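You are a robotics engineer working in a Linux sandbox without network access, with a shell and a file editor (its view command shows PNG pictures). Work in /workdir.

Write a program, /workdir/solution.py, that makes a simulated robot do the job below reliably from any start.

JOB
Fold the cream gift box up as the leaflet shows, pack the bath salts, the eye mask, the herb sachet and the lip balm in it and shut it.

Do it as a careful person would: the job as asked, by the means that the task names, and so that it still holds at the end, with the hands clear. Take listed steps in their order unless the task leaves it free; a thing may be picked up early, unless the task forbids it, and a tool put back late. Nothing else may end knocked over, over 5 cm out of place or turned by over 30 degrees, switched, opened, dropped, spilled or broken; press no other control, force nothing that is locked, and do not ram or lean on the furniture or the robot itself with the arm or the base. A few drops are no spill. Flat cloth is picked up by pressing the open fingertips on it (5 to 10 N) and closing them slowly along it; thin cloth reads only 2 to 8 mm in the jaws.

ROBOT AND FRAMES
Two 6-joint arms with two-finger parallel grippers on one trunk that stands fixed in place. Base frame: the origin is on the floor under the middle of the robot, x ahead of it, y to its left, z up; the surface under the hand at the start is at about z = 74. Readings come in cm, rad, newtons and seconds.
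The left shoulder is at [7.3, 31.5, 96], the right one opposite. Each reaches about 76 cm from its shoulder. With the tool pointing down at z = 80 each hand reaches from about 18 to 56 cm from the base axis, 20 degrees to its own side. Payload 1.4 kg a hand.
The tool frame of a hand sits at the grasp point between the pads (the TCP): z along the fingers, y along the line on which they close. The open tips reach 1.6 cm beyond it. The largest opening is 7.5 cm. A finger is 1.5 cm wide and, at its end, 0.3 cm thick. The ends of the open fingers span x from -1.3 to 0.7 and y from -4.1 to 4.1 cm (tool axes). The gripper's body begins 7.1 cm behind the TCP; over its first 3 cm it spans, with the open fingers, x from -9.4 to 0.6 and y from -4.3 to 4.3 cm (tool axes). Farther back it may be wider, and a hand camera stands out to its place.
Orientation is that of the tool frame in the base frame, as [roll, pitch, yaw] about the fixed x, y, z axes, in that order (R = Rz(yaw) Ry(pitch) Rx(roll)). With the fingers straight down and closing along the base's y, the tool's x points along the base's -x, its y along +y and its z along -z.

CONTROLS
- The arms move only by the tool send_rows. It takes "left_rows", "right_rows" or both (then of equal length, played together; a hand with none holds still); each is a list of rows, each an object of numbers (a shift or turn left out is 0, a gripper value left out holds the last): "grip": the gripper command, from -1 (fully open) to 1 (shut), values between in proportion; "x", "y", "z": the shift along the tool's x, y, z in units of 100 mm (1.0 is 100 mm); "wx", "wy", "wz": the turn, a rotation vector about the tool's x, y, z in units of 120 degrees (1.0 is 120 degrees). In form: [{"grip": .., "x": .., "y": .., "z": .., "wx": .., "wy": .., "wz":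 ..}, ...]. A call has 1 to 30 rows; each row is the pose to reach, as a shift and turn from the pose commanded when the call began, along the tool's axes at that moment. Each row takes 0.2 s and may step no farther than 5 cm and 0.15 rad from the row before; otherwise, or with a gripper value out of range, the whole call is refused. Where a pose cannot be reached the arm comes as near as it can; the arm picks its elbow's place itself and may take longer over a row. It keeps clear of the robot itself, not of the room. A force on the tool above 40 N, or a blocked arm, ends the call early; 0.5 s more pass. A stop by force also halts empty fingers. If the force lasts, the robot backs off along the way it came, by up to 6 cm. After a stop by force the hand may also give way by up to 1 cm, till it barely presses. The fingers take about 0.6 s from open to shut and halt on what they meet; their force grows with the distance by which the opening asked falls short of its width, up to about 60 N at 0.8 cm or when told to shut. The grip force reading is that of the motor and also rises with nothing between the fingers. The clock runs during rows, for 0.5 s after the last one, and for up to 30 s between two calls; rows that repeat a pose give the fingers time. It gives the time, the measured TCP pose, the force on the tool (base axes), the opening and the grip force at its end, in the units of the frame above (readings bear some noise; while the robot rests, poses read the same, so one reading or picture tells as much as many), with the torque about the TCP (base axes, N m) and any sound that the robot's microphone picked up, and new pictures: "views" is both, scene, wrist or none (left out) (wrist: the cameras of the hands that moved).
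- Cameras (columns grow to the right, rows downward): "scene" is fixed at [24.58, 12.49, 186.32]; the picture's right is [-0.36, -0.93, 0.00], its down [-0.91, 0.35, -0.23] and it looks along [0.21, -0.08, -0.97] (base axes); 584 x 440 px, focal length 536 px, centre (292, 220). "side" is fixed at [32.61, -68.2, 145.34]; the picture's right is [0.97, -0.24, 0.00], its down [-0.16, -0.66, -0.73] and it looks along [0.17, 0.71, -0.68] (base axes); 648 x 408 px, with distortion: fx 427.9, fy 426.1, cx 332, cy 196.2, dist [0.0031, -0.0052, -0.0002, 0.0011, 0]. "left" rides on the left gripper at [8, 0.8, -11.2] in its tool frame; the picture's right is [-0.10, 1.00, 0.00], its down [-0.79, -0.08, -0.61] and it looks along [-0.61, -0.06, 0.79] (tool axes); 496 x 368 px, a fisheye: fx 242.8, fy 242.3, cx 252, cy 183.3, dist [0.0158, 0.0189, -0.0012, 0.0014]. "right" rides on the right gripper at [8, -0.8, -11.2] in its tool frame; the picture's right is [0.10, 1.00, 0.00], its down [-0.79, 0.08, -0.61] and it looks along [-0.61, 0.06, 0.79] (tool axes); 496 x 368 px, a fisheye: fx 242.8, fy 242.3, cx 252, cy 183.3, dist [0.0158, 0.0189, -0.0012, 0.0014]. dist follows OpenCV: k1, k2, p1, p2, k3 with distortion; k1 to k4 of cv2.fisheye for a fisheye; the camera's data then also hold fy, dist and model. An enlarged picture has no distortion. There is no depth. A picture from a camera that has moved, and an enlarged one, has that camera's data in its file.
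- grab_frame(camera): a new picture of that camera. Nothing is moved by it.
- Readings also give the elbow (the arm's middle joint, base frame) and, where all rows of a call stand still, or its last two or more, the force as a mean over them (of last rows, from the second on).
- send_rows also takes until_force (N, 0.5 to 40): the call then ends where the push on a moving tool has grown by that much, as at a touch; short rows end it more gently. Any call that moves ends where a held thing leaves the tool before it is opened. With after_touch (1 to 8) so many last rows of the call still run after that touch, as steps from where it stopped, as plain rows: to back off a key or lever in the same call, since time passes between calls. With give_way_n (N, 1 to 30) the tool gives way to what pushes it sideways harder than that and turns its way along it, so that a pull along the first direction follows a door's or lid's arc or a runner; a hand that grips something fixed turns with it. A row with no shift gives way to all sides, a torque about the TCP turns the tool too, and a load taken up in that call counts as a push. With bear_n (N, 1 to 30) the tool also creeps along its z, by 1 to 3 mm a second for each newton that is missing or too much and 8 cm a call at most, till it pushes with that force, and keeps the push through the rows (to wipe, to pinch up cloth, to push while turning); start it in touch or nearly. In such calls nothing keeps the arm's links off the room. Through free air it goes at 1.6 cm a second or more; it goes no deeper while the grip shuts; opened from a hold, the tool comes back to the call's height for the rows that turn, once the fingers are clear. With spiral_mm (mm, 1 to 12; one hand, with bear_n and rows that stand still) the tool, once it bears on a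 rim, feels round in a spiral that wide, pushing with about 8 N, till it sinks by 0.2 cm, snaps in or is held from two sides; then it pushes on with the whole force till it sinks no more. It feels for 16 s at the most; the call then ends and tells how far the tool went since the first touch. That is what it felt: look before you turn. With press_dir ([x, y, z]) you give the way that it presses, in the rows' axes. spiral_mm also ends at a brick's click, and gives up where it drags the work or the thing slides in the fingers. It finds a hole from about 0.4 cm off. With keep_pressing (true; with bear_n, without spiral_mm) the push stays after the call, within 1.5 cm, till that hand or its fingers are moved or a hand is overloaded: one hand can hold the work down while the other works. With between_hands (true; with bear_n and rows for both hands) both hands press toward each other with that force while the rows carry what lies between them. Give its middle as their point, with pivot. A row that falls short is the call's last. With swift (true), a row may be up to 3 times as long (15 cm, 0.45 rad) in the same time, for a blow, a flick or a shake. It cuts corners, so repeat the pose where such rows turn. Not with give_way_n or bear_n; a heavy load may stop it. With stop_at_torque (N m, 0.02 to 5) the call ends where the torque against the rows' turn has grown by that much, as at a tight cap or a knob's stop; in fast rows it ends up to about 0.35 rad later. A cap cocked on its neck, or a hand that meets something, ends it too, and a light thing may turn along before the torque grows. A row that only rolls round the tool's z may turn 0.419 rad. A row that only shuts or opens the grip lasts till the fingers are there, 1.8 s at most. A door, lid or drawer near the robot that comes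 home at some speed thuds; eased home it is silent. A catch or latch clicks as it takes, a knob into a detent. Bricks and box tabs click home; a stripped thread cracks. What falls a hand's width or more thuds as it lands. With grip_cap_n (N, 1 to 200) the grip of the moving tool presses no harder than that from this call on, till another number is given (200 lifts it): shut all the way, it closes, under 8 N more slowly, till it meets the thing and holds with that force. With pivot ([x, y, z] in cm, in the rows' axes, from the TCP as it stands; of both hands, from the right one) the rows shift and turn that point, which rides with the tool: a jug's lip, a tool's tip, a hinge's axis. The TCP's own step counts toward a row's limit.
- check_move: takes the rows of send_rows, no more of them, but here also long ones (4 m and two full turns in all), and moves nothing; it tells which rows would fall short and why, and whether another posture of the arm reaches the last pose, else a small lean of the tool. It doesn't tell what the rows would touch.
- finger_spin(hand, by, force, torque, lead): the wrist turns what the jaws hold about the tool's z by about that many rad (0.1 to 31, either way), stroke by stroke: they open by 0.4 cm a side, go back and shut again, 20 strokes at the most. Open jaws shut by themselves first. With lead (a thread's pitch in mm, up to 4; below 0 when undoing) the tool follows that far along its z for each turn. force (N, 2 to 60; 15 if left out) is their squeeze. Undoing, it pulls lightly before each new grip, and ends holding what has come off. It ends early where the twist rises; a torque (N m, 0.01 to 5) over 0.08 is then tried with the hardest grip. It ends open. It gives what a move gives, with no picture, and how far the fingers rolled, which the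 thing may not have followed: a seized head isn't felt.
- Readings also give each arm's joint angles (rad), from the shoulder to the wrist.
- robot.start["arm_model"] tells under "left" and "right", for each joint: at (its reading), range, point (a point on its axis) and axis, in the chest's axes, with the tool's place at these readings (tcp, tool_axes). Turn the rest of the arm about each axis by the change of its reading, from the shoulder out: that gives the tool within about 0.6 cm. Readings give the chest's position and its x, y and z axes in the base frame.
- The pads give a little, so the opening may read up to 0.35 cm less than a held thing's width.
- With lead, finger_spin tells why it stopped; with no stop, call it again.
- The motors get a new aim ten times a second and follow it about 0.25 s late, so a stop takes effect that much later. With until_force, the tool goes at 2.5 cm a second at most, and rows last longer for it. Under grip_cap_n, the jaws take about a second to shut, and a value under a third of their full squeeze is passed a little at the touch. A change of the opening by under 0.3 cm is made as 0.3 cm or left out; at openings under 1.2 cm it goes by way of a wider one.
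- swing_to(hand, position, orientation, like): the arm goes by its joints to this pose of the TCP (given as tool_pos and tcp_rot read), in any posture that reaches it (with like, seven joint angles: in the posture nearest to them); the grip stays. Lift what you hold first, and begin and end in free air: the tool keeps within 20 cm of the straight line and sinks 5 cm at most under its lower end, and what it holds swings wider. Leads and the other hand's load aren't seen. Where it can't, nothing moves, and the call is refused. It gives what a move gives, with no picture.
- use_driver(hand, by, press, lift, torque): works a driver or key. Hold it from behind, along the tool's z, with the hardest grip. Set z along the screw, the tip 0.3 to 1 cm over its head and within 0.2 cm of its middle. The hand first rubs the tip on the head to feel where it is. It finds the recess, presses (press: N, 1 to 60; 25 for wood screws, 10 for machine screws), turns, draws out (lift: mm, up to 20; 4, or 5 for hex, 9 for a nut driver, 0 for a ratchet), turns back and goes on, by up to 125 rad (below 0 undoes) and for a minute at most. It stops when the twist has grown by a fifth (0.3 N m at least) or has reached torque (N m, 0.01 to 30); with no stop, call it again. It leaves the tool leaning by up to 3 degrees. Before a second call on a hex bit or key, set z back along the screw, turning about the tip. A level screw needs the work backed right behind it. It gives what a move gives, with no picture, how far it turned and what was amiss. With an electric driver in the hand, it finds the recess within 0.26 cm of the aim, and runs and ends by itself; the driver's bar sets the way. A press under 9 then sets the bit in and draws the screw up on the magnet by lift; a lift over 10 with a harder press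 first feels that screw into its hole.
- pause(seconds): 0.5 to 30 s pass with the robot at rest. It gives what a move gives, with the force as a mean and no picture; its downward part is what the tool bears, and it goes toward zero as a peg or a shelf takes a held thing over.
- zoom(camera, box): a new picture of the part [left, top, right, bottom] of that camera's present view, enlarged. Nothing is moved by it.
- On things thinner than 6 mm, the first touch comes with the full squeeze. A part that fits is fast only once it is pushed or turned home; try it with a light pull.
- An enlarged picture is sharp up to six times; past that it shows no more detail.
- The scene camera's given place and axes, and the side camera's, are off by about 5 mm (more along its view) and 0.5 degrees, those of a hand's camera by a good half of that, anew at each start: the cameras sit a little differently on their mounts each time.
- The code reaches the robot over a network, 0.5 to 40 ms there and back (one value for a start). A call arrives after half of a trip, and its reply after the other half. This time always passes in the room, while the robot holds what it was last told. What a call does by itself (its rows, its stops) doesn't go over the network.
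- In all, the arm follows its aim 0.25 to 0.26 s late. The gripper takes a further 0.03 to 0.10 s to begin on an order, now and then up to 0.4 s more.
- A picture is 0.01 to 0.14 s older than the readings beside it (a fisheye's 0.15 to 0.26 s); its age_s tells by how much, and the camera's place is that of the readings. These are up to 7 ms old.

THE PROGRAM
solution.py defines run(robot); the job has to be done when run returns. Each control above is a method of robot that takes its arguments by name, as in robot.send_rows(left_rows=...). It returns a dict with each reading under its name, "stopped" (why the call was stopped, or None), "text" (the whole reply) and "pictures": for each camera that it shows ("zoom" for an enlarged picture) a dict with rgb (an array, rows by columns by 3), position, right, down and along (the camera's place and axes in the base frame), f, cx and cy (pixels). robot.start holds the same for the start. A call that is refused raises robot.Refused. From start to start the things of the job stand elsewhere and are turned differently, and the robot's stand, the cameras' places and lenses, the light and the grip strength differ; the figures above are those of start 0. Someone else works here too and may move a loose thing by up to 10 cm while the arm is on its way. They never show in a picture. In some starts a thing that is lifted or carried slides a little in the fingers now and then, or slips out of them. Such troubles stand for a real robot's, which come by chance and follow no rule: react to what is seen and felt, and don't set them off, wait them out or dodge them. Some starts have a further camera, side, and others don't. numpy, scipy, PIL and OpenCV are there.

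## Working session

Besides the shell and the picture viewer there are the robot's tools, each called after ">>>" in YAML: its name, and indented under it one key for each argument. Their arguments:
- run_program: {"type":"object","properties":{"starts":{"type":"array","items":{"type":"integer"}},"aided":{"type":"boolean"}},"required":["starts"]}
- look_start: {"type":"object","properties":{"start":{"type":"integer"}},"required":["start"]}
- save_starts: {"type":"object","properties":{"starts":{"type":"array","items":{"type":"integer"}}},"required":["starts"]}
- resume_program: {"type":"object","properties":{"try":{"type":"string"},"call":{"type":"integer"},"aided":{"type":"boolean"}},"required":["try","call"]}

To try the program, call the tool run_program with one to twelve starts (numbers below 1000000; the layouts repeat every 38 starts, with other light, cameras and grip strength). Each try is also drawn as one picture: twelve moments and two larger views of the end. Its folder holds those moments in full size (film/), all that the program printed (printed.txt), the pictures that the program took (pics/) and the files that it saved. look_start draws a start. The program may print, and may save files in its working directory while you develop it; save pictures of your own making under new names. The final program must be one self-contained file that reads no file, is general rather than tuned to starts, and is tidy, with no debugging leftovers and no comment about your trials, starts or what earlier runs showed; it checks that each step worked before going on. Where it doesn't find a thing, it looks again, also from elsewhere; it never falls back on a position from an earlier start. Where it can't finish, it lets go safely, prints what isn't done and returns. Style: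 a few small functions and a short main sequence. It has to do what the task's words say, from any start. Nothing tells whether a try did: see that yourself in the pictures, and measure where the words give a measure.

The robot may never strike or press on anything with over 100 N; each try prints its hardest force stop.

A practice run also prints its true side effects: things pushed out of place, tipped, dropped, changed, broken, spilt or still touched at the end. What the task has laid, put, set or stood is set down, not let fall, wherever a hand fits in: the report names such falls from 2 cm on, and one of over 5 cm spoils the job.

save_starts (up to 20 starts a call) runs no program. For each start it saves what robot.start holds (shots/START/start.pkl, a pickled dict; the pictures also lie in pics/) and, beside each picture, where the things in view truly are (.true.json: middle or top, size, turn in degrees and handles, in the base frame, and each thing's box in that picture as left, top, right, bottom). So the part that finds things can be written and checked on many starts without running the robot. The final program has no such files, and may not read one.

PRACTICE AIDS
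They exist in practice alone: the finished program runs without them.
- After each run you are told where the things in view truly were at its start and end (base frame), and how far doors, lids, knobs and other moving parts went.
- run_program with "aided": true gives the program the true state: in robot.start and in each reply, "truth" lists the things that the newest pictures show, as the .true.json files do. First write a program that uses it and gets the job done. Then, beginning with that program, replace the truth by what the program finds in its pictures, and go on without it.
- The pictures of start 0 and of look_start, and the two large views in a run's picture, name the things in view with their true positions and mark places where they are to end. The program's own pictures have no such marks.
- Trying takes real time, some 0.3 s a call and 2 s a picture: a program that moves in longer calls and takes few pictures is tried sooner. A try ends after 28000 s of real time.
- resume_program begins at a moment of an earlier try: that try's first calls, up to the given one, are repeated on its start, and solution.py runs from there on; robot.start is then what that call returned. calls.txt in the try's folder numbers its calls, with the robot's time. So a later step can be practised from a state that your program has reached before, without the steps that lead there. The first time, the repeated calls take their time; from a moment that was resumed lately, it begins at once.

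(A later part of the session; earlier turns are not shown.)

```bash
cd /workdir && cat src/arm.py src/body.py src/watch.py
```

```text
# ---------------------------------------------------------------- moving the soft arms

STIFFNESS = np.array([80.0, 80.0, 80.0, 20.0, 10.0, 10.0]) * 100      # N cm for a radian
FLEX = 0.08                                                           # unread give, as a share of the read one
DRAG_UP = np.array([5.0, 13.0, 12.0, 10.0, 9.0, 7.0]) / 1000          # how far a moving joint trails its aim
DRAG_DOWN = np.array([5.0, 20.0, 12.0, 12.0, 9.0, 7.0]) / 1000
OPEN = 7.5
FULL_SQUEEZE = 200


class Trouble(Exception):
    pass


def in_short_steps(last, steps):
    """The same aims and openings, with more in between where a row would be too long."""
    short = []
    for aim, width in steps:
        far, angle = apart(last, aim)
        n = int(max(far / 4.6, angle / 0.145)) + 1
        short, last = short + [(between(last, aim, k / n), width) for k in range(1, n + 1)], aim
    return short


class Arm:
    """Moves a hand through true poses, allowing for its joints' offsets, friction and softness."""

    def __init__(self, robot, hand, belief):
        self.robot, self.hand, self.belief, self.partner, self.clicks = robot, hand, belief, None, 0
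        self.read(robot.start)
        self.rest(self.read_pose)

    def read(self, reply):
        R = Rotation.from_euler("xyz", reply[self.hand + "_tcp_rot"]).as_matrix()
        self.read_pose = rigid(R, reply[self.hand + "_tool_pos"] + TIP * R[:, 2])
        self.width, self.force = reply[self.hand + "_width"], np.array(reply[self.hand + "_force"])
        self.clicks += reply.get("heard", "").count("click")

    def rest(self, aim):
        """Starts afresh from where the hand is."""
        self.aim, self.lead, self.push = aim, np.zeros(6), np.zeros(6)
        self.wanted = self.q

    def relax(self):
        """After a call that ended early the robot's aim isn't known; this sets it to where the hand is."""
        self.rest(self.read_pose)
        R = self.aim[:3, :3]
        with suppress(self.robot.Refused):
            self.read(self.robot.swing_to(hand=self.hand, position=(self.aim[:3, 3] - TIP * R[:, 2]).tolist(),
                                          orientation=Rotation.from_matrix(R).as_euler("xyz").tolist()))

    def resume(self, reply):
        """A stop of the other arm has taken this one's push off, too."""
        self.read(reply)
        aim, self.aim = self.aim, self.read_pose
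        if np.any(self.push):
            self.play([(between(self.aim, aim, part), None) for part in (0.4, 0.7, 1.0)])
        else:
            self.rest(self.aim)

    @property
    def q(self):
        q = joints_for(self.hand, self.read_pose)
        return q - FLEX * (joints_for(self.hand, self.aim) - q - self.lead)

    def true_pose(self, q):
        return forward(self.hand, q + self.belief[self.hand])[0]

    @property
    def pose(self):
        return self.true_pose(self.q)

    @property
    def goal(self):
        return self.true_pose(self.wanted)

    @property
    def lack(self):
        return self.goal[:3, 3] - self.pose[:3, 3]

    def joints(self, pose):
        return joints_for(self.hand, pose) - self.belief[self.hand]

    def line(self, *poses, pace=2.5):
        """Joint readings along straight lines through the poses, pace cm a row."""
        path, start = [], self.goal
        for pose in poses:
            far, angle = apart(start, pose)
            n = int(max(far / pace, angle / min(0.11, 0.07 * pace))) + 1
            path += [self.joints(between(start, pose, k / n)) for k in range(1, n + 1)]
            start = pose
        return path

    def script(self, path, push=(0, 0, 0), width=None, hold=0):
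        """Aims and openings that play a path while the push on the fingertips (N) goes over to the one given."""
        if np.any((path < JOINT_LOW - 0.03) | (path > JOINT_HIGH + 0.03)):
            raise Trouble(f"the {self.hand} arm can't reach that far")
        aims, pushes = [], np.linspace(self.push, np.pad(push, (0, 6 - len(push))), len(path) + 1)[1:]
        for q, force in zip(path, pushes):
            self.lead = np.clip(self.lead + 6 * (q - self.wanted), np.minimum(self.lead, -DRAG_DOWN),
                                np.maximum(self.lead, DRAG_UP))
            self.wanted, self.push = q, force
            q = q + self.lead + force @ jacobian(self.hand, q) * (1 + FLEX) / STIFFNESS
            aims.append(forward(self.hand, np.clip(q, JOINT_LOW + 0.01, JOINT_HIGH - 0.01))[0])
        widths = [None] * len(aims) if width is None else np.linspace(*np.resize(width, 2), len(aims) + 1)[1:]
        steps = list(zip(aims, widths))
        return steps + steps[-1:] * hold

    def row(self, aim, width):
        to_tcp = rigid(np.eye(3), -TIP * UP)
        step = inverse(self.aim @ to_tcp) @ aim @ to_tcp
        numbers = [*step[:3, 3] / 10, *np.degrees(rotvec(step[:3, :3])) / 120]
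        row = dict(zip(("x", "y", "z", "wx", "wy", "wz"), map(float, numbers)))
        return row if width is None else {**row, "grip": float(1 - 2 * width / OPEN)}

    def play(self, steps, **options):
        """Sends such a script. Where card that slides between the jaws has ended a call, the rest is sent anew."""
        slips = 0
        while steps:
            steps = in_short_steps(self.aim, steps)
            part, steps = steps[:30], steps[30:]
            reply = self.robot.send_rows(**{self.hand + "_rows": [self.row(*step) for step in part]}, **options)
            self.read(reply)
            why = reply["stopped"] or next((why for key, why in reply.items() if "out of reach" in key), None)
            if reply["stopped"]:
                self.partner.resume(reply)
            if not why:
                self.aim = part[-1][0]
            elif "left the tool" in why and slips < 5:
                done = re.search(r"row (\d+)", why)
                self.aim, steps, slips = self.read_pose, part[int(done[1]) - 1 if done else 0:] + steps, slips + 1
            else:
                missed = np.linalg.norm(self.goal[:3, 3] - self.true_pose(joints_for(self.hand, self.read_pose))[:3, 3])
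                self.relax()
                if missed > 1.5:
                    raise Trouble(f"a move was stopped: {why}")
                return

    def follow(self, path, push=(0, 0, 0), width=None, hold=0, squeeze=FULL_SQUEEZE):
        self.play(self.script(path, push, width, hold), **({} if width is None else {"grip_cap_n": squeeze}))

    def move(self, *poses, pace=2.5, **options):
        self.follow(self.line(*poses, pace=pace), **options)

    def shift(self, by, **options):
        self.move(shifted(self.goal, by), **options)

    def settle(self, within=0.1):
        """In free air: takes up what the hand still lacks of its goal."""
        for _ in range(3):
            if np.linalg.norm(self.lack) < within:
                break
            goal, self.wanted = self.wanted, self.q
            self.lead = np.clip(joints_for(self.hand, self.aim) - self.wanted, -2 * DRAG_DOWN, 2 * DRAG_UP)
            self.follow([goal])

    def grip(self, width, **options):
        self.follow([self.wanted], push=self.push, width=width, **options)

    def press(self, force):
        """Pushes with that force (N) from where the fingertips are."""
        self.wanted, force = self.q, np.pad(force, (0, 6 - len(force)))
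        self.lead = np.clip(6 * (force @ jacobian(self.hand, self.wanted)) / STIFFNESS, -DRAG_DOWN, DRAG_UP) * 0.5
        self.follow([self.wanted] * (2 + int(np.linalg.norm(force) / 3)), push=force)


# ---------------------------------------------------------------- keeping clear; bulk is told as balls: x, y, z, radius

def beads(a, b, count):
    return np.linspace(a, b, count).tolist()


FINGER = np.array(beads([0.2, 0.3, -1.6, 0.4], [-1.6, 0.3, -1.6, 0.4], 3)
                  + beads([0.0, 0.5, -3.0, 0.6], [-2.8, 0.5, -3.0, 0.6], 3)
                  + beads([-0.3, 0.9, -4.8, 0.9], [-4.2, 0.9, -4.8, 0.9], 4)
                  + beads([-0.6, 1.2, -7.0, 1.3], [-8.2, 1.2, -7.2, 1.3], 5))
PALM = np.array([[x, y, -9.8, 1.9] for x in (-1.2, -4.4, -7.6) for y in (-2.7, 0, 2.7)]
                + beads([-4.4, 0, -13.0, 3.5], [-4.4, 0, -16.0, 3.5], 2)
                + beads([0.5, 0, -13.0, 1.2], [5.5, 0, -13.2, 1.2], 3) + [[8.6, 0, -13.6, 2.2]])
UNFIT = 12.0
LINKS = 10          # how many of an arm's balls lie behind its wrist
TRUNK_FRONT, TRUNK_TOP = 15.8, 86.0
PANEL_GAPS = np.array([cv2.distanceTransform(1 - mask, cv2.DIST_L2, 5) / 10 for mask in PANEL_MASKS])


def hand_balls(pose, width):
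    finger = FINGER + [0, width / 2, 0, 0]
    balls = np.vstack([finger, finger * [1, -1, 1, 1], PALM])
    return np.column_stack([carry(pose, balls[:, :3]), balls[:, 3]])


def arm_balls(hand, q, width):
    """The fingers first, then the rest of the hand, then the links up to the shoulder."""
    pose, (_, shoulder, elbow, fore, wrist, _), axes = forward(hand, q)
    links = [[*wrist, 4.0], [*(wrist + 5.0 * SIDE[hand] * axes[4]), 4.6], *beads([*fore, 4.8], [*(elbow + 3 * UP), 6.4], 6),
             *beads([*elbow, 5.0], [*shoulder, 5.0], 5)[1:]]
    return np.vstack([hand_balls(pose, width), links])


def gap_between(a, b):
    return (cdist(a[:, :3], b[:, :3]) - a[:, 3:] - b[:, 3]).min(initial=np.inf)


def gaps_to_ledge(balls, facing, front, top):
    """For the table or the trunk, whose front faces along x (1) or against it (-1)."""
    return np.hypot(np.maximum(facing * (balls[:, 0] - front), 0), np.maximum(balls[:, 2] - top, 0)) - balls[:, 3]


def gaps_to_panels(balls, poses):
    local = (balls[:, :3] - poses[:, None, :3, 3]) @ poses[:, :3, :3]
    cell = np.clip((local[..., :2] + 35) * 10, 0, 699).astype(int)
    beside = PANEL_GAPS[np.arange(len(poses))[:, None] % len(PANELS), cell[..., 1], cell[..., 0]] + np.maximum(local[..., 1] - 35, 0)
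    return np.hypot(beside, np.maximum(np.abs(local[..., 2] - CARD / 2) - CARD / 2, 0)) - balls[:, 3]


def penalty(gap, least, enough):
    """Nothing with room enough, 1 at the least gap, and soon more than UNFIT below that."""
    short = max(0.0, (enough - gap) / (enough - least))
    return short ** 2 + 100 * max(0.0, short - 1)


def closeness(balls, panels, wanted):
    """What speaks against a fast or unsure hand that is nearer to the card than wanted."""
    return 0.4 * max(0.0, wanted - gaps_to_panels(balls, panels).min()) ** 2


def cheapest(options, cost):
    """Of (cost so far, option) pairs, the one that is cheapest with its further cost(option, budget); and that sum."""
    best, lowest = None, np.inf
    for so_far, option in sorted(options, key=lambda pair: pair[0]):
        if so_far >= lowest:
            break
        total = so_far + cost(option, lowest - so_far)
        if total < lowest:
            best, lowest = option, total
    return best, lowest


# ---------------------------------------------------------------- keeping track by the cameras

STANCES = (((0, 0, 14), 140, 15, 160, OPEN), ((4, 2, 7), 120, 35, 120, 0), ((-5, 2, 7), 70, 20, 70, 0))


def seen(work, pic, arm=None):
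    blockers = np.vstack([arm_balls(each.hand, each.q + work.belief[each.hand], each.width) for each in work.arms])
    return View(work.belief, pic, arm, blockers, work.tints.get(arm and arm.hand, 0.0), work.edge)


def hand_view(work, arm):
    work.belief.stray(arm.hand)
    return seen(work, work.robot.grab_frame(camera=arm.hand)["pictures"][arm.hand], arm)


def box_view(work):
    """The scene camera's picture, enlarged round the box."""
    pic, points = work.scene, carry(work.belief.box, work.card())
    middle, size = (points.min(0) + points.max(0)) / 2, 2 * np.array([pic["cx"], pic["cy"]])
    part = size * min(1.0, (np.ptp(points, axis=0).max() / 2 + 26) * pic["f"] / np.linalg.norm(middle - pic["position"]) / size[1])
    corner = np.clip(pixels(pic, carry(inverse(camera_pose(pic)), middle)) - part / 2, 0, size - part)
    return seen(work, work.robot.zoom(camera="scene", box=[int(v) for v in (*corner, *(corner + part))])["pictures"]["zoom"])


def locate(work, views, least=0.0):
    """Fits the box to pictures, and searches the first one if it isn't where it was. Returns how far it has moved;
    that is infinite if it isn't found, or less than the least share of its outline is."""
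    belief = work.belief
    belief.doubt("box", [0.2, 0.2, 0, 0.015])
    (x, y, _, yaw), was, before = belief["box"], belief.box, (belief.x.copy(), belief.P.copy())
    shares = [fit_box(view) for view in views]
    for enough, near, turns in ((0.85, np.arange(-3, 4), (-6, 0, 6)), (0.65, np.arange(-12, 13, 2), range(-30, 31, 10))):
        if np.mean(shares) < enough:
            so_far, (belief.x, belief.P) = (shares, belief.x, belief.P), map(np.copy, before)
            belief.assume("box", find_box(views[0], x + near, y + near, np.degrees(yaw) + turns), [1.0, 1.0, 0.05, 0.06])
            shares = [fit_box(view) for view in views]
            if np.mean(shares) < np.mean(so_far[0]) + 0.1:
                shares, belief.x, belief.P = so_far
    return np.dot(apart(was, belief.box), (1, 12)) if shares[0] > 0.3 and np.mean(shares) > least else np.inf


def aim(work, arm):
    """Corrects where a hand is taken to be beside the box, by a picture from where it stands."""
    if locate(work, [box_view(work), hand_view(work, arm)], 0.53) > 2.5:
        raise Trouble("the box isn't as it was left")


def read_box(work, views):
    """Tells whether the box is found. The front wall's top is too narrow to be read."""
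    work.belief.doubt("creases", [0.8 * (name != "top") for name in CREASES])
    for name, angle in work.expected.items():
        work.belief.assume(name, angle, 0.2 if name == "top" else 10.0)
    moved = locate(work, views)
    doubtful = {"front" if name == "top" else name for name, support in zip(CREASES, sum(view.support for view in views)) if support < -10}
    amiss = {name: work.belief.angles[name] for name in doubtful}
    likely = {name: angle for name, angle in {**(amiss if moved < np.inf else {}), **work.expected}.items() if name != "top"}
    if likely:
        read_creases(work.belief, views, likely)
        moved = locate(work, views)
    return moved < np.inf


def look(work, arm=None, away=False):
    """Finds where the box is, and how far the creases that were worked on, or are amiss, have come.
    The arm's camera helps; then that arm may go away, out of the scene camera's view."""
    views = [hand_view(work, arm)] if arm else []
    if away:
        read_box(work, [box_view(work), *views])
        park(work, arm)
    if not read_box(work, [box_view(work), *views]):
        raise Trouble("the box isn't where it was")
    work.expected = {}


def hover(work, arm, spot, towards, tilt, camera, width):
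    """Brings a hand over the box, or as near to that as it can come."""
    def cost(pose, budget):
        panels = work.panels({})
        return awkward(work, arm.hand, joints_for(arm.hand, pose), OPEN, panels)[0] + 3 * closeness(hand_balls(pose, OPEN), panels, WIDE_GAP)

    side = SIDE[arm.hand]
    places = np.linspace(work.belief["box"][:3] + np.multiply(spot, [1, side, 1]), [29, side * 28, TABLE + 15], 13)
    pose, _ = cheapest([(k / 3 + up / 6, rigid(lean(side * towards, tilt, side * camera), place + up * UP))
                        for (k, place), up in product(enumerate(places), (0, 5, 10))], cost)
    travel(work, arm, pose, width)


def inspect(work):
    """A look with both hands out of the way, helped by the camera of the one that gets over the box best."""
    withdraw(work)
    if not read_box(work, [box_view(work)]):
        seek_box(work, table_views(work))
    lid_up = work.belief.angles["back"] + work.belief.angles["lid"] > 30
    arm = max(work.arms, key=lambda arm: SIDE[arm.hand] * carry(work.belief.box, [0, -25 * lid_up, 0])[1])
    with suppress(Trouble):
        hover(work, arm, *STANCES[0])
        look(work, arm, away=True)


def calibrate(work, arm):
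    """Three pictures of the flat blank tell the joints' offsets and the hand camera's place."""
    for stance in STANCES:
        hover(work, arm, *stance)
        work.robot.pause(seconds=0.5)
        view = hand_view(work, arm)
        fit_fingertips(view)
        locate(work, [box_view(work), view])
    park(work, arm)


def table_views(work):
    """Pictures of the table: the scene camera's, then the hands' from one place after another."""
    withdraw(work)
    yield seen(work, work.robot.grab_frame(camera="scene")["pictures"]["scene"])
    for arm, (x, y, camera) in product(work.arms, ((33, 22, 180), (40, 30, 135), (30, 0, 150))):
        with suppress(Trouble):
            travel(work, arm, rigid(lean(180, 10, SIDE[arm.hand] * camera), [x, SIDE[arm.hand] * y, TABLE + 20]), OPEN)
        yield hand_view(work, arm)


def seek_box(work, views):
    belief = work.belief
    for view in views:
        before = belief.x.copy(), belief.P.copy()
        belief.assume("box", find_box(view, work.edge + np.arange(3, 40, 3), range(-45, 25, 3), range(0, 360, 15)), SPREAD["box"])
        if fit_box(view) > 0.5:
            return
        belief.x, belief.P = before
    raise Trouble("the box isn't to be found")


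def see_gifts(work, view, names):
    """Notes the places of these gifts, and returns those that the picture doesn't show."""
    found = {name: find_gift(view, name, work.ground) for name in names}
    work.gifts.update({name: place for name, place in found.items() if place is not None})
    return [name for name in names if found[name] is None]


def seek_gifts(work, names):
    for view in table_views(work):
        names = see_gifts(work, view, names)
        if not names:
            return
    raise Trouble(f"the {names[0]} isn't to be found")


def see_gift(work, view, name):
    """Brings a gift's place up to date, and tells how far off it was."""
    was, place = work.gifts[name], find_gift(view, name, work.ground)
    if place is None:
        seek_gifts(work, [name])
        return np.inf
    work.gifts[name] = np.array([*place[:3], was[3] + (place[3] - was[3] + np.pi / 2) % np.pi - np.pi / 2])
    return np.linalg.norm((work.gifts[name] - was) * [1, 1, 1, 3])


def survey(work):
    """Finds the table's edge and colour, the leaflet and the blank in the pictures from the start."""
    pictures = work.robot.start["pictures"]
    work.scene = pictures["scene"]
    work.edge = table_edge(seen(work, work.scene))
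    for arm in (None, *work.arms):
        work.tints[arm and arm.hand] = table_tint(seen(work, pictures[arm.hand if arm else "scene"], arm), work.edge)
    view = seen(work, work.scene)
    work.things = find_leaflet(view, work.edge)
    seek_box(work, chain([view], table_views(work)))


def get_ready(work):
    for arm in work.arms:
        park(work, arm)
    for arm in work.arms:
        calibrate(work, arm)
    seek_gifts(work, list(GIFTS))
    row = np.array(list(work.gifts.values()))[:, :2]
    along = np.linalg.svd(row - row.mean(0))[2][0]
    work.board = placed([*row.mean(0), TABLE, np.arctan2(-along[0], along[1])])
    balls = carry(work.board, plane(np.linspace(-4.5, 4.5, 4), np.linspace(-13, 13, 11), BOARD[2]).reshape(-1, 3))
    work.things = np.vstack([work.things, np.pad(balls, ((0, 0), (0, 1)), constant_values=2.0)])
```

```bash
cd /workdir && cat src/plan.py src/place.py
```

```text
# ---------------------------------------------------------------- choosing postures and ways

Step = namedtuple("Step", "pose width angles axes load squeeze base", defaults=(np.eye(3), 0.0, 0.0, "floor"))
Step.__doc__ = """A hand's pose in the box frame, its opening, the creases' angles by then, the pushed panel's axes (along
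its crease, out from it, into it), the force that it should take, one to keep up towards the crease, and the panel
that lies on the table."""

PIN_FORCE = 24.0
MOST_PUSH = 15.0
WIDE_GAP = 4.5
ELBOW_RESERVE = np.array([0, 0, 0.18, 0, 0, 0])
FLOOR = list(product((-5.5, -3, 0, 3, 5.5), (-5, -2.5, 0, 2.5, 5)))
ON_FLOOR = [(0.0, spot) for spot in FLOOR]
LEGS = {(6, 0): 0.0, (2, 0): 0.1, (0, 0): 0.2, (12, 0): 0.2, (0, 8): 0.2}    # a way's ends: cm up, cm back along the tool, and the cost
DETOURS = np.array([[0, -1, 0.3, 0.5, 0, 0], [0, 1, -1.6, 0.6, 0, 0], [0, 0, 0, 0, 0, 3]])    # joints' turns: up, outward, round


class Work:
    """The robot and what it knows of its workplace."""

    def __init__(self, robot):
        self.robot, self.belief = robot, Belief()
        self.arms = [Arm(robot, hand, self.belief) for hand in SIDE]
        self.arms[0].partner, self.arms[1].partner = self.arms[::-1]
        self.scene, self.tints = None, {}
        self.edge, self.board, self.things = 0.0, None, np.zeros((0, 4))
        self.gifts, self.packed, self.expected = {}, {}, {}
        self.holder, self.carried, self.caution = None, None, 0.0

    def panels(self, angles, base="floor"):
        maps = folded({**self.belief.angles, **angles})
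        return self.belief.box @ inverse(maps[base]) @ np.array(list(maps.values()))

    def card(self):
        """Points along the panels' edges, in the box frame."""
        return place_points(np.array(list(folded(self.belief.angles).values()))[EDGE_PANEL], EDGE_POINT)[::3]

    def turned(self, vector):
        return self.belief.box[:3, :3] @ vector

    def on_table(self, point):
        """How far behind the table's edge a point of the box frame lies."""
        return carry(self.belief.box, point)[0] - self.edge

    def ground(self, x, y):
        """The height of the board, the box's floor or the table."""
        if self.board is None or np.all(np.abs(carry(inverse(self.board), [x, y, TABLE])) < BOARD / 2):
            return TABLE + BOARD[2]
        return TABLE + CARD * np.all(np.abs(carry(inverse(self.belief.box), [x, y, TABLE])) < 8)


def bulk(arm):
    """The room that an arm takes up; the robot also keeps the other one clear of where it is aimed."""
    return np.vstack([arm_balls(arm.hand, q, arm.width) for q in (arm.wanted + arm.belief[arm.hand], joints_for(arm.hand, arm.aim))])


def crowding(work, balls, room, panels, touching, others, budget=np.inf):
    """What speaks against an arm's place, for what is near it."""
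    gap = min(gaps_to_ledge(room, 1, TRUNK_FRONT, TRUNK_TOP).min() - 0.5, gap_between(balls[:-LINKS], balls[-1:]),
              *(gap_between(room, other) for other in others))
    cost = penalty(gap - work.caution, 1.0, 3.5) + penalty(gap_between(balls, work.things), 0.7, 2.5)
    if cost > budget:
        return np.inf
    gaps, table = gaps_to_panels(balls, panels), gaps_to_ledge(balls, -1, work.edge, TABLE)
    fingers = np.arange(len(balls)) < 2 * len(FINGER)
    gaps[np.resize([name in touching for name in PANELS], len(gaps))] += 0.7 + 0.7 * fingers
    return cost + penalty(min(gaps.min(), (table + fingers).min()), 0.3, 1.3)


def awkward(work, hand, q, width, panels, touching=(), others=(), push=None, budget=np.inf):
    """What speaks against a posture (infinite if it can't be taken or is over budget), and the room that it takes up."""
    read = q - work.belief[hand]
    sent = read if push is None else read + push @ jacobian(hand, q)[:3] * (1 + FLEX) / STIFFNESS
    margin = np.min([read - JOINT_LOW - ELBOW_RESERVE, JOINT_HIGH - read, sent - JOINT_LOW, JOINT_HIGH - sent + 0.03]
                    / np.array([1, 1, 1.7, 1, 1, 0.8]))
    cost = penalty(margin, 0.04, 0.25)
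    if margin < 0.01 or cost > budget:
        return np.inf, None
    balls = arm_balls(hand, q, width)
    room = np.vstack([balls, arm_balls(hand, sent, width)])
    return cost + crowding(work, balls, room, panels, touching, others, budget - cost), room


def stroke_cost(work, arm, steps, touching, others=()):
    """The same for a whole stroke, judged by some of its steps."""
    total, room, postures = 0.0, [], []
    for step in steps:
        postures.append(joints_for(arm.hand, work.belief.box @ step.pose))
        if np.any((postures[-1] < JOINT_LOW) | (postures[-1] > JOINT_HIGH)):
            return np.inf, None
    for step, q in zip(steps, postures):
        push = work.turned(step.axes @ [0, -step.squeeze, step.load]) if step.load else None
        cost, balls = awkward(work, arm.hand, q, step.width, work.panels(step.angles, step.base), touching, others, push)
        if cost > UNFIT:
            return np.inf, None
        total, room = max(total, cost) + 0.2 * min(total, cost), room + [balls]
    return total, [np.vstack(room)]


def choose_pin(spots, work, arm, steps, others):
    """Where and how a hand best presses the card down, out of the way of a stroke. spots: (cost, (x, y))"""
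    panels, side = np.vstack([work.panels(step.angles, step.base) for step in steps]), SIDE[arm.hand]
    options = [(cost + (tilt / 50) ** 2 + abs(camera) / 900, (spot, side * way, tilt, side * way + camera))
               for cost, spot in spots if work.on_table([*spot, 0]) > 2
               for way, tilt, camera in product(range(60, 181, 24), (12, 22, 31, 40), (0, -45, 45, -90, 90, 180))]
    if arm is work.holder:
        here = carry(inverse(work.belief.box), arm.goal[:3, 3])[:2]
        options += [(cost - 1.0, "stay") for cost, spot in spots if np.linalg.norm(here - spot) < 1.5]

    def pose(option):
        return arm.goal if option == "stay" else rigid(lean(*option[1:]), carry(work.belief.box, [*option[0], CARD]))

    best, cost = cheapest(options, lambda option, budget: awkward(work, arm.hand, joints_for(arm.hand, pose(option)), 0, panels,
                                                                  (), others, -PIN_FORCE * UP, min(budget, UNFIT))[0])
    return None if best in (None, "stay") else inverse(work.belief.box) @ pose(best), cost


def share_out(work, options, keys, touching, choose_help):
    """The cost, the arm that works, its option and the helping hand's pose. keys(option) gives telling steps of the work."""
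    best = (np.inf, None, None, None)
    for arm in work.arms:
        left = list(options)
        for _ in range(3):
            option, cost = cheapest(left, lambda option, _: stroke_cost(work, arm, keys(option), touching)[0])
            if cost >= best[0]:
                break
            if not choose_help:
                best = (cost, arm, option, None)
                break
            steps, left = keys(option), [pair for pair in left if pair[1] != option]
            pin, more = choose_help(work, arm.partner, steps, stroke_cost(work, arm, steps, touching)[1])
            best = min(best, (cost + more, arm, option, pin), key=lambda plan: plan[0])
            if more < 1.5:
                break
    return best


def way(arm, pose, leave, arrive, *detour):
    """Joint readings that lead to a pose, in three parts: straight out, across with a detour, straight in."""
    def off(end, up, back):
        return shifted(end, up * UP - back * end[:3, 2])

    first, bulge = arm.line(off(arm.goal, *leave), pace=2.0), detour @ DETOURS
    last = [arm.joints(off(pose, *row)) for row in np.linspace(arrive, (0, 0), sum(arrive) // 2 + 1)]
    turns = np.abs(last[0] - first[-1]) + 2 * np.abs(bulge)
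    part = np.linspace(0, 1, int((turns / [0.075, 0.075, 0.1, 0.1, 0.12, 0.13]).max()) + 2)[:, None]
    return first[:-1], list(first[-1] + part * (last[0] - first[-1]) + np.sin(np.pi * part) * bulge), last[1:]


def travel(work, arm, pose, width=None, may_ask=True):
    """Takes a hand through free air to a pose, giving the card a wide berth; the other arm may be asked to make way."""
    panels, others = work.panels({}), [bulk(arm.partner)]
    widths = (arm.width, arm.width if width is None else width)
    ends = np.array([arm.goal[:3, 3], pose[:3, 3]])

    def cost_at(q, opening, unavoidable=0.0, crossing=False):
        from_end = np.linalg.norm(ends - arm.true_pose(q)[:3, 3], axis=1).min()
        balls = arm_balls(arm.hand, q + work.belief[arm.hand], opening)
        cost = max(0.0, crowding(work, balls, balls, panels, PANELS if from_end < 2.5 else (), others) - unavoidable)
        return cost + closeness(balls, panels, min(0.7 * from_end, WIDE_GAP)) if crossing else cost

    def cost(option, budget):
        out, across, down = way(arm, pose, *option)
        path, highest = out + across + down, 0.0
        slack = np.minimum(path - JOINT_LOW - ELBOW_RESERVE, JOINT_HIGH - path)
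        if np.any(slack.min(0) < np.minimum(spare, 0.06) - 0.01):
            return np.inf
        for k in sorted(range(len(path)), key=lambda k: k % 4):
            highest = max(highest, cost_at(path[k], np.interp(k, (0, len(path)), widths), anyway, 0 <= k - len(out) < len(across)))
            if highest >= min(budget, UNFIT):
                return np.inf
        return highest

    postures = (arm.wanted, arm.joints(pose))
    anyway, spare = max(map(cost_at, postures, widths)), np.minimum(postures - JOINT_LOW - ELBOW_RESERVE, JOINT_HIGH - postures).min(0)
    options = product(LEGS, LEGS, (0, 0.15, 0.3, 0.5), (0, 0.25, -0.25), (0, 0.3, -0.3))
    best, _ = cheapest([(LEGS[option[0]] + LEGS[option[1]] + 1.5 * np.abs(option[2:]).sum(), option) for option in options], cost)
    if best:
        arm.follow(sum(way(arm, pose, *best), []), width=widths if abs(widths[1] - widths[0]) > 0.3 else None)
    elif may_ask and not work.holder:
        park(work, arm.partner, False)
        travel(work, arm, pose, width, False)
    else:
        raise Trouble(f"the {arm.hand} arm finds no clear way")


def park(work, arm, may_ask=True):
    pose = rigid(lean(0, 0, SIDE[arm.hand] * 140), [25, SIDE[arm.hand] * 43, 94])
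    if apart(arm.goal, pose)[0] > 3:
        travel(work, arm, pose, None, may_ask)


def let_go(work, ways=(0.0,)):
    """Takes the hand that presses the card down off it, by that one of the ways aside which suits the other arm best."""
    arm, work.holder = work.holder, None
    if arm:
        arm.follow([arm.wanted] * 4)
        arm.move(max((shifted(arm.goal, 1.5 * UP + aside) for aside in ways),
                     key=lambda pose: gap_between(arm_balls(arm.hand, joints_for(arm.hand, pose), 0), bulk(arm.partner))))


def stand_back(work, arm):
    let_go(work)
    park(work, arm)


def pin_down(work, arm, pin):
    """Presses the card down with shut fingers; with no pin given, the hand stays on the present one."""
    if pin is None:
        return
    let_go(work)
    park(work, arm.partner)
    travel(work, arm, work.belief.box @ shifted(pin, 1.5 * UP), 0)
    aim(work, arm)
    arm.move(work.belief.box @ pin, pace=0.5)
    arm.press(-0.7 * PIN_FORCE * UP)
    arm.follow([arm.wanted] * 3, push=arm.push * np.clip(PIN_FORCE / max(arm.force[2], 1), 1.0, 1.6))
    work.holder = arm


def brace(work, force):
    """The pressing hand also pushes that way (box frame), against what is to come."""
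    arm = work.holder
    arm.follow([arm.wanted] * 2, push=work.turned(force) + arm.push[2] * UP)


def sweep(work, arm, steps, offset=0.0, stuck=np.inf):
    """Pushes a panel through the steps, adding force for as long as the fingertips lag. Tells whether they stayed on it
    and never lagged by as much as counts for stuck."""
    extra, width = np.zeros(3), arm.width
    for step in steps:
        axes = work.turned(step.axes)
        for _ in range(2):
            force = extra + axes @ [0, -step.squeeze, step.load]
            arm.move(shifted(work.belief.box @ step.pose, offset), push=force / max(1.0, np.linalg.norm(force) / MOST_PUSH),
                     pace=np.interp(step.squeeze, (3, 6, 10), (0.6, 0.3, 0.15)),
                     width=None if abs(step.width - width) < 0.3 else (width, step.width))
            width, (_, out, into) = step.width, arm.lack @ axes
            work.note(arm, step, force @ axes)
            if step.squeeze > 3.5 and out > 1.3 or not step.width and into < -2.8 or into > stuck:
                return False
            lag = axes @ [0, 0 if step.squeeze else out, max(into, 0)]
            extra = 0.75 * extra + 2.5 * lag / max(1.0, np.linalg.norm(lag) / 1.2)
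            if np.linalg.norm(lag) < 0.9:
                break
    return True


def set_down(work, arm, pose, height):
    """Comes down from that height, sets a gift down, lets go of it and rises again."""
    arm.move(shifted(pose, height * UP), shifted(pose, 3 * UP), pace=1.0)
    arm.settle(0.15)
    arm.move(shifted(pose, 0.8 * UP), pace=0.5)
    arm.settle(0.15)
    arm.move(pose, pace=0.4, push=-1.5 * UP, hold=1)
    arm.press(0 * UP)
    arm.grip(min(arm.width + 1.3, OPEN), hold=1)
    work.carried = None
    arm.shift(height * UP, pace=1.2)


def put_back(work):
    """A gift that is still in a hand goes back to where it was taken."""
    if work.carried:
        arm, pose = work.carried
        with suppress(Trouble):
            travel(work, arm, shifted(pose, 3.5 * UP))
        set_down(work, arm, pose, 3.5)


def withdraw(work):
    """Both hands let go, draw back and go to their parking places."""
    put_back(work)
    arms, work.holder = sorted(work.arms, key=lambda arm: arm is work.holder), None
    for arm in arms:
        if gaps_to_panels(hand_balls(arm.pose, arm.width), work.panels({})).min() < 5:
            with suppress(Trouble):
                arm.follow([arm.q] * 3, width=arm.width + 2.3 if 0.1 < arm.width < 2.2 else None)
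                arm.move(arm.goal @ rigid(np.eye(3), -4 * UP), pace=1.0)
            arm.relax()
    for arm in arms + arms[:1]:
        with suppress(Trouble):
            park(work, arm, False)


def persist(work, job):
    """Does a job; after a mishap the hands withdraw, and it is taken up again with a fresh look and more room."""
    for work.caution in (0.0, 0.5, 1.0):
        try:
            return job(work)
        except Trouble as trouble:
            print("Taking it up again:", trouble)
            inspect(work)
    job(work)


# ---------------------------------------------------------------- putting the box where the hands have room

EASY = 4.0          # a plan that costs less is good enough
DRAG_FORCE = 8.0


class NoRoom(Trouble):
    pass


@contextmanager
def supposing(work, place):
    """Lets the box stand elsewhere, in thought."""
    index, real = work.belief.index["box"], work.belief["box"]
    work.belief.x[index] = place
    yield
    work.belief.x[index] = real


def clearance(work, points, place):
    """The least by which the card is clear of things and of the trunk, and its middle behind the table's edge."""
    points = carry(placed(place), points)
    return min(gap_between(np.pad(points, ((0, 0), (0, 1))), work.things) - 1.5, points[:, 0].min() - TRUNK_FRONT - 1.5,
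               points[:, 0].mean() - work.edge - 3, place[0] - work.edge - 4)


def walls_up(work):
    return [name for name in SIDES if work.belief.angles[name] > 60]


def free_places(work, liked):
    """Places to which the box can be slid, those near the one liked or its mirror image first. A flat blank keeps its turn."""
    here, points, places = work.belief["box"], work.card(), []
    for x, y, yaw in (liked, (liked[0], -liked[1], 180 - liked[2])):
        more = 3 * (1 - np.cos(here[3] - np.radians(yaw))) if walls_up(work) else 5 * (y > 0)
        turns = np.radians(yaw + np.arange(-45, 46, 15)) if walls_up(work) else here[3:]
        for ahead, aside, turned in product(max(-3, work.edge + 4.2 - x) + np.arange(0, 19, 3), range(-24, 13, 4), turns):
            cost = more + np.hypot(ahead, aside / 2) + 8 * (1 - np.cos(turned - np.radians(yaw))) ** 0.5
            places.append((cost, x + ahead, y + aside, here[2], here[3] + (turned - here[3] + np.pi) % (2 * np.pi) - np.pi))
    least = min(clearance(work, points, here) - 0.3, 0)
    return (place for place in np.array(sorted(places))[:, 1:] if clearance(work, points, place) > 0
            and all(clearance(work, points, on_way) > least for on_way in np.linspace(here, place, 12)))


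def holds(work):
    """Ways to take hold of the box, with their cost: jaws on a side wall, or else a finger on the floor."""
    now = work.belief.angles
    if walls_up(work):
        return [(abs(spot) / 20 + (slant / 30) ** 2, wall_hold(name, 86, spot, slant, camera))
                for name, spot, slant, camera in product(walls_up(work), WALL_SPOTS, (0, -20, 20), (1, -1))]
    return [((tilt / 50) ** 2 + np.hypot(*spot) / 30, Step(rigid(lean(way, tilt, way + camera), [*spot, CARD]), 0.0, now, -np.eye(3), DRAG_FORCE))
            for spot, way, tilt, camera in product(((0, 0), (0, -5), (0, 5), (5, 0)), range(0, 360, 45), (8, 25), (0, 90, -90))]


def slide(work, place):
    """Slides the box towards a place, as far as one hand can with one hold."""
    here, gripped = work.belief["box"], bool(walls_up(work))

    def cost(option, budget):
        arm, step, part = option
        total = 0.0
        for at in np.linspace(here + part * (place - here), here, 4):
            with supposing(work, at):
                total = max(total, stroke_cost(work, arm, [step, drawn_back(step)], PANELS)[0])
            if total > min(budget, UNFIT):
                return np.inf
        return total

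    best, _ = cheapest([(so_far + 6 * (1 - part), (arm, step, part)) for so_far, step in holds(work)
                        for arm in work.arms for part in (1.0, 0.6, 0.3)], cost)
    if not best:
        raise Trouble("no hand can move the box")
    arm, step, part = best
    park(work, arm.partner)
    travel(work, arm, work.belief.box @ drawn_back(step).pose, 3.5 * gripped)
    aim(work, arm)
    here = work.belief["box"]
    arm.move(work.belief.box @ step.pose, pace=1.0)
    push = np.zeros(3) if gripped else DRAG_FORCE * (0.5 * unit((place - here)[:3] * [1, 1, 0]) - UP)
    arm.grip(0, hold=1) if gripped else arm.press(push * UP)
    held, start = inverse(work.belief.box) @ arm.goal, arm.pose
    arm.follow([arm.wanted] * 2, push=push)
    arm.move(*[placed(at) @ held for at in np.linspace(here, here + part * (place - here), 9)[1:]], pace=1.2, push=push, hold=2)
    end = arm.goal[:3, 3] + start[:3, 3] - carry(work.belief.box, held[:3, 3])
    for _ in range(2):
        arm.shift(np.clip(end - arm.pose[:3, 3], -1.5, 1.5) * [1, 1, 0], pace=0.5, push=push)
    box = arm.pose @ inverse(start) @ work.belief.box
    turned = rotvec(box[:3, :3] @ work.belief.box[:3, :3].T)[2] * gripped
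    work.belief.assume("box", [*box[:2, 3], here[2], here[3] + turned], [1.0, 1.0, 0.05, 0.06])
    arm.grip(3.0, hold=1) if gripped else arm.follow([arm.wanted] * 3)
    arm.move(arm.goal @ rigid(np.eye(3), -4 * UP), pace=1.5)
    look(work, arm)
    return part == 1


def bring(work, place):
    let_go(work)
    for attempt in range(5):
        if slide(work, place):
            return
    raise Trouble("the box doesn't get to its place")


def with_room(work, liked, plan):
    """plan() gives a cost and what is to be done; if that is too awkward where the box stands, the box is moved first."""
    for attempt in range(4):
        cost, *found = plan()
        if cost < EASY * (1 + attempt) and cost < UNFIT:
            return found
        let_go(work)
        lowest, best = min(cost - 1, UNFIT), None
        for k, place in enumerate(islice(free_places(work, liked), 200)):
            with supposing(work, place):
                lowest, best = min((lowest, best), (plan()[0], place), key=lambda pair: pair[0])
            if lowest < min(0.75 * EASY + k / 15, UNFIT) or k >= 60 and lowest < UNFIT:
                break
        if best is not None:
            bring(work, best)
        elif cost < UNFIT:
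            return plan()[1:]
        else:
            break
    raise NoRoom("the hands find no room for it")
```

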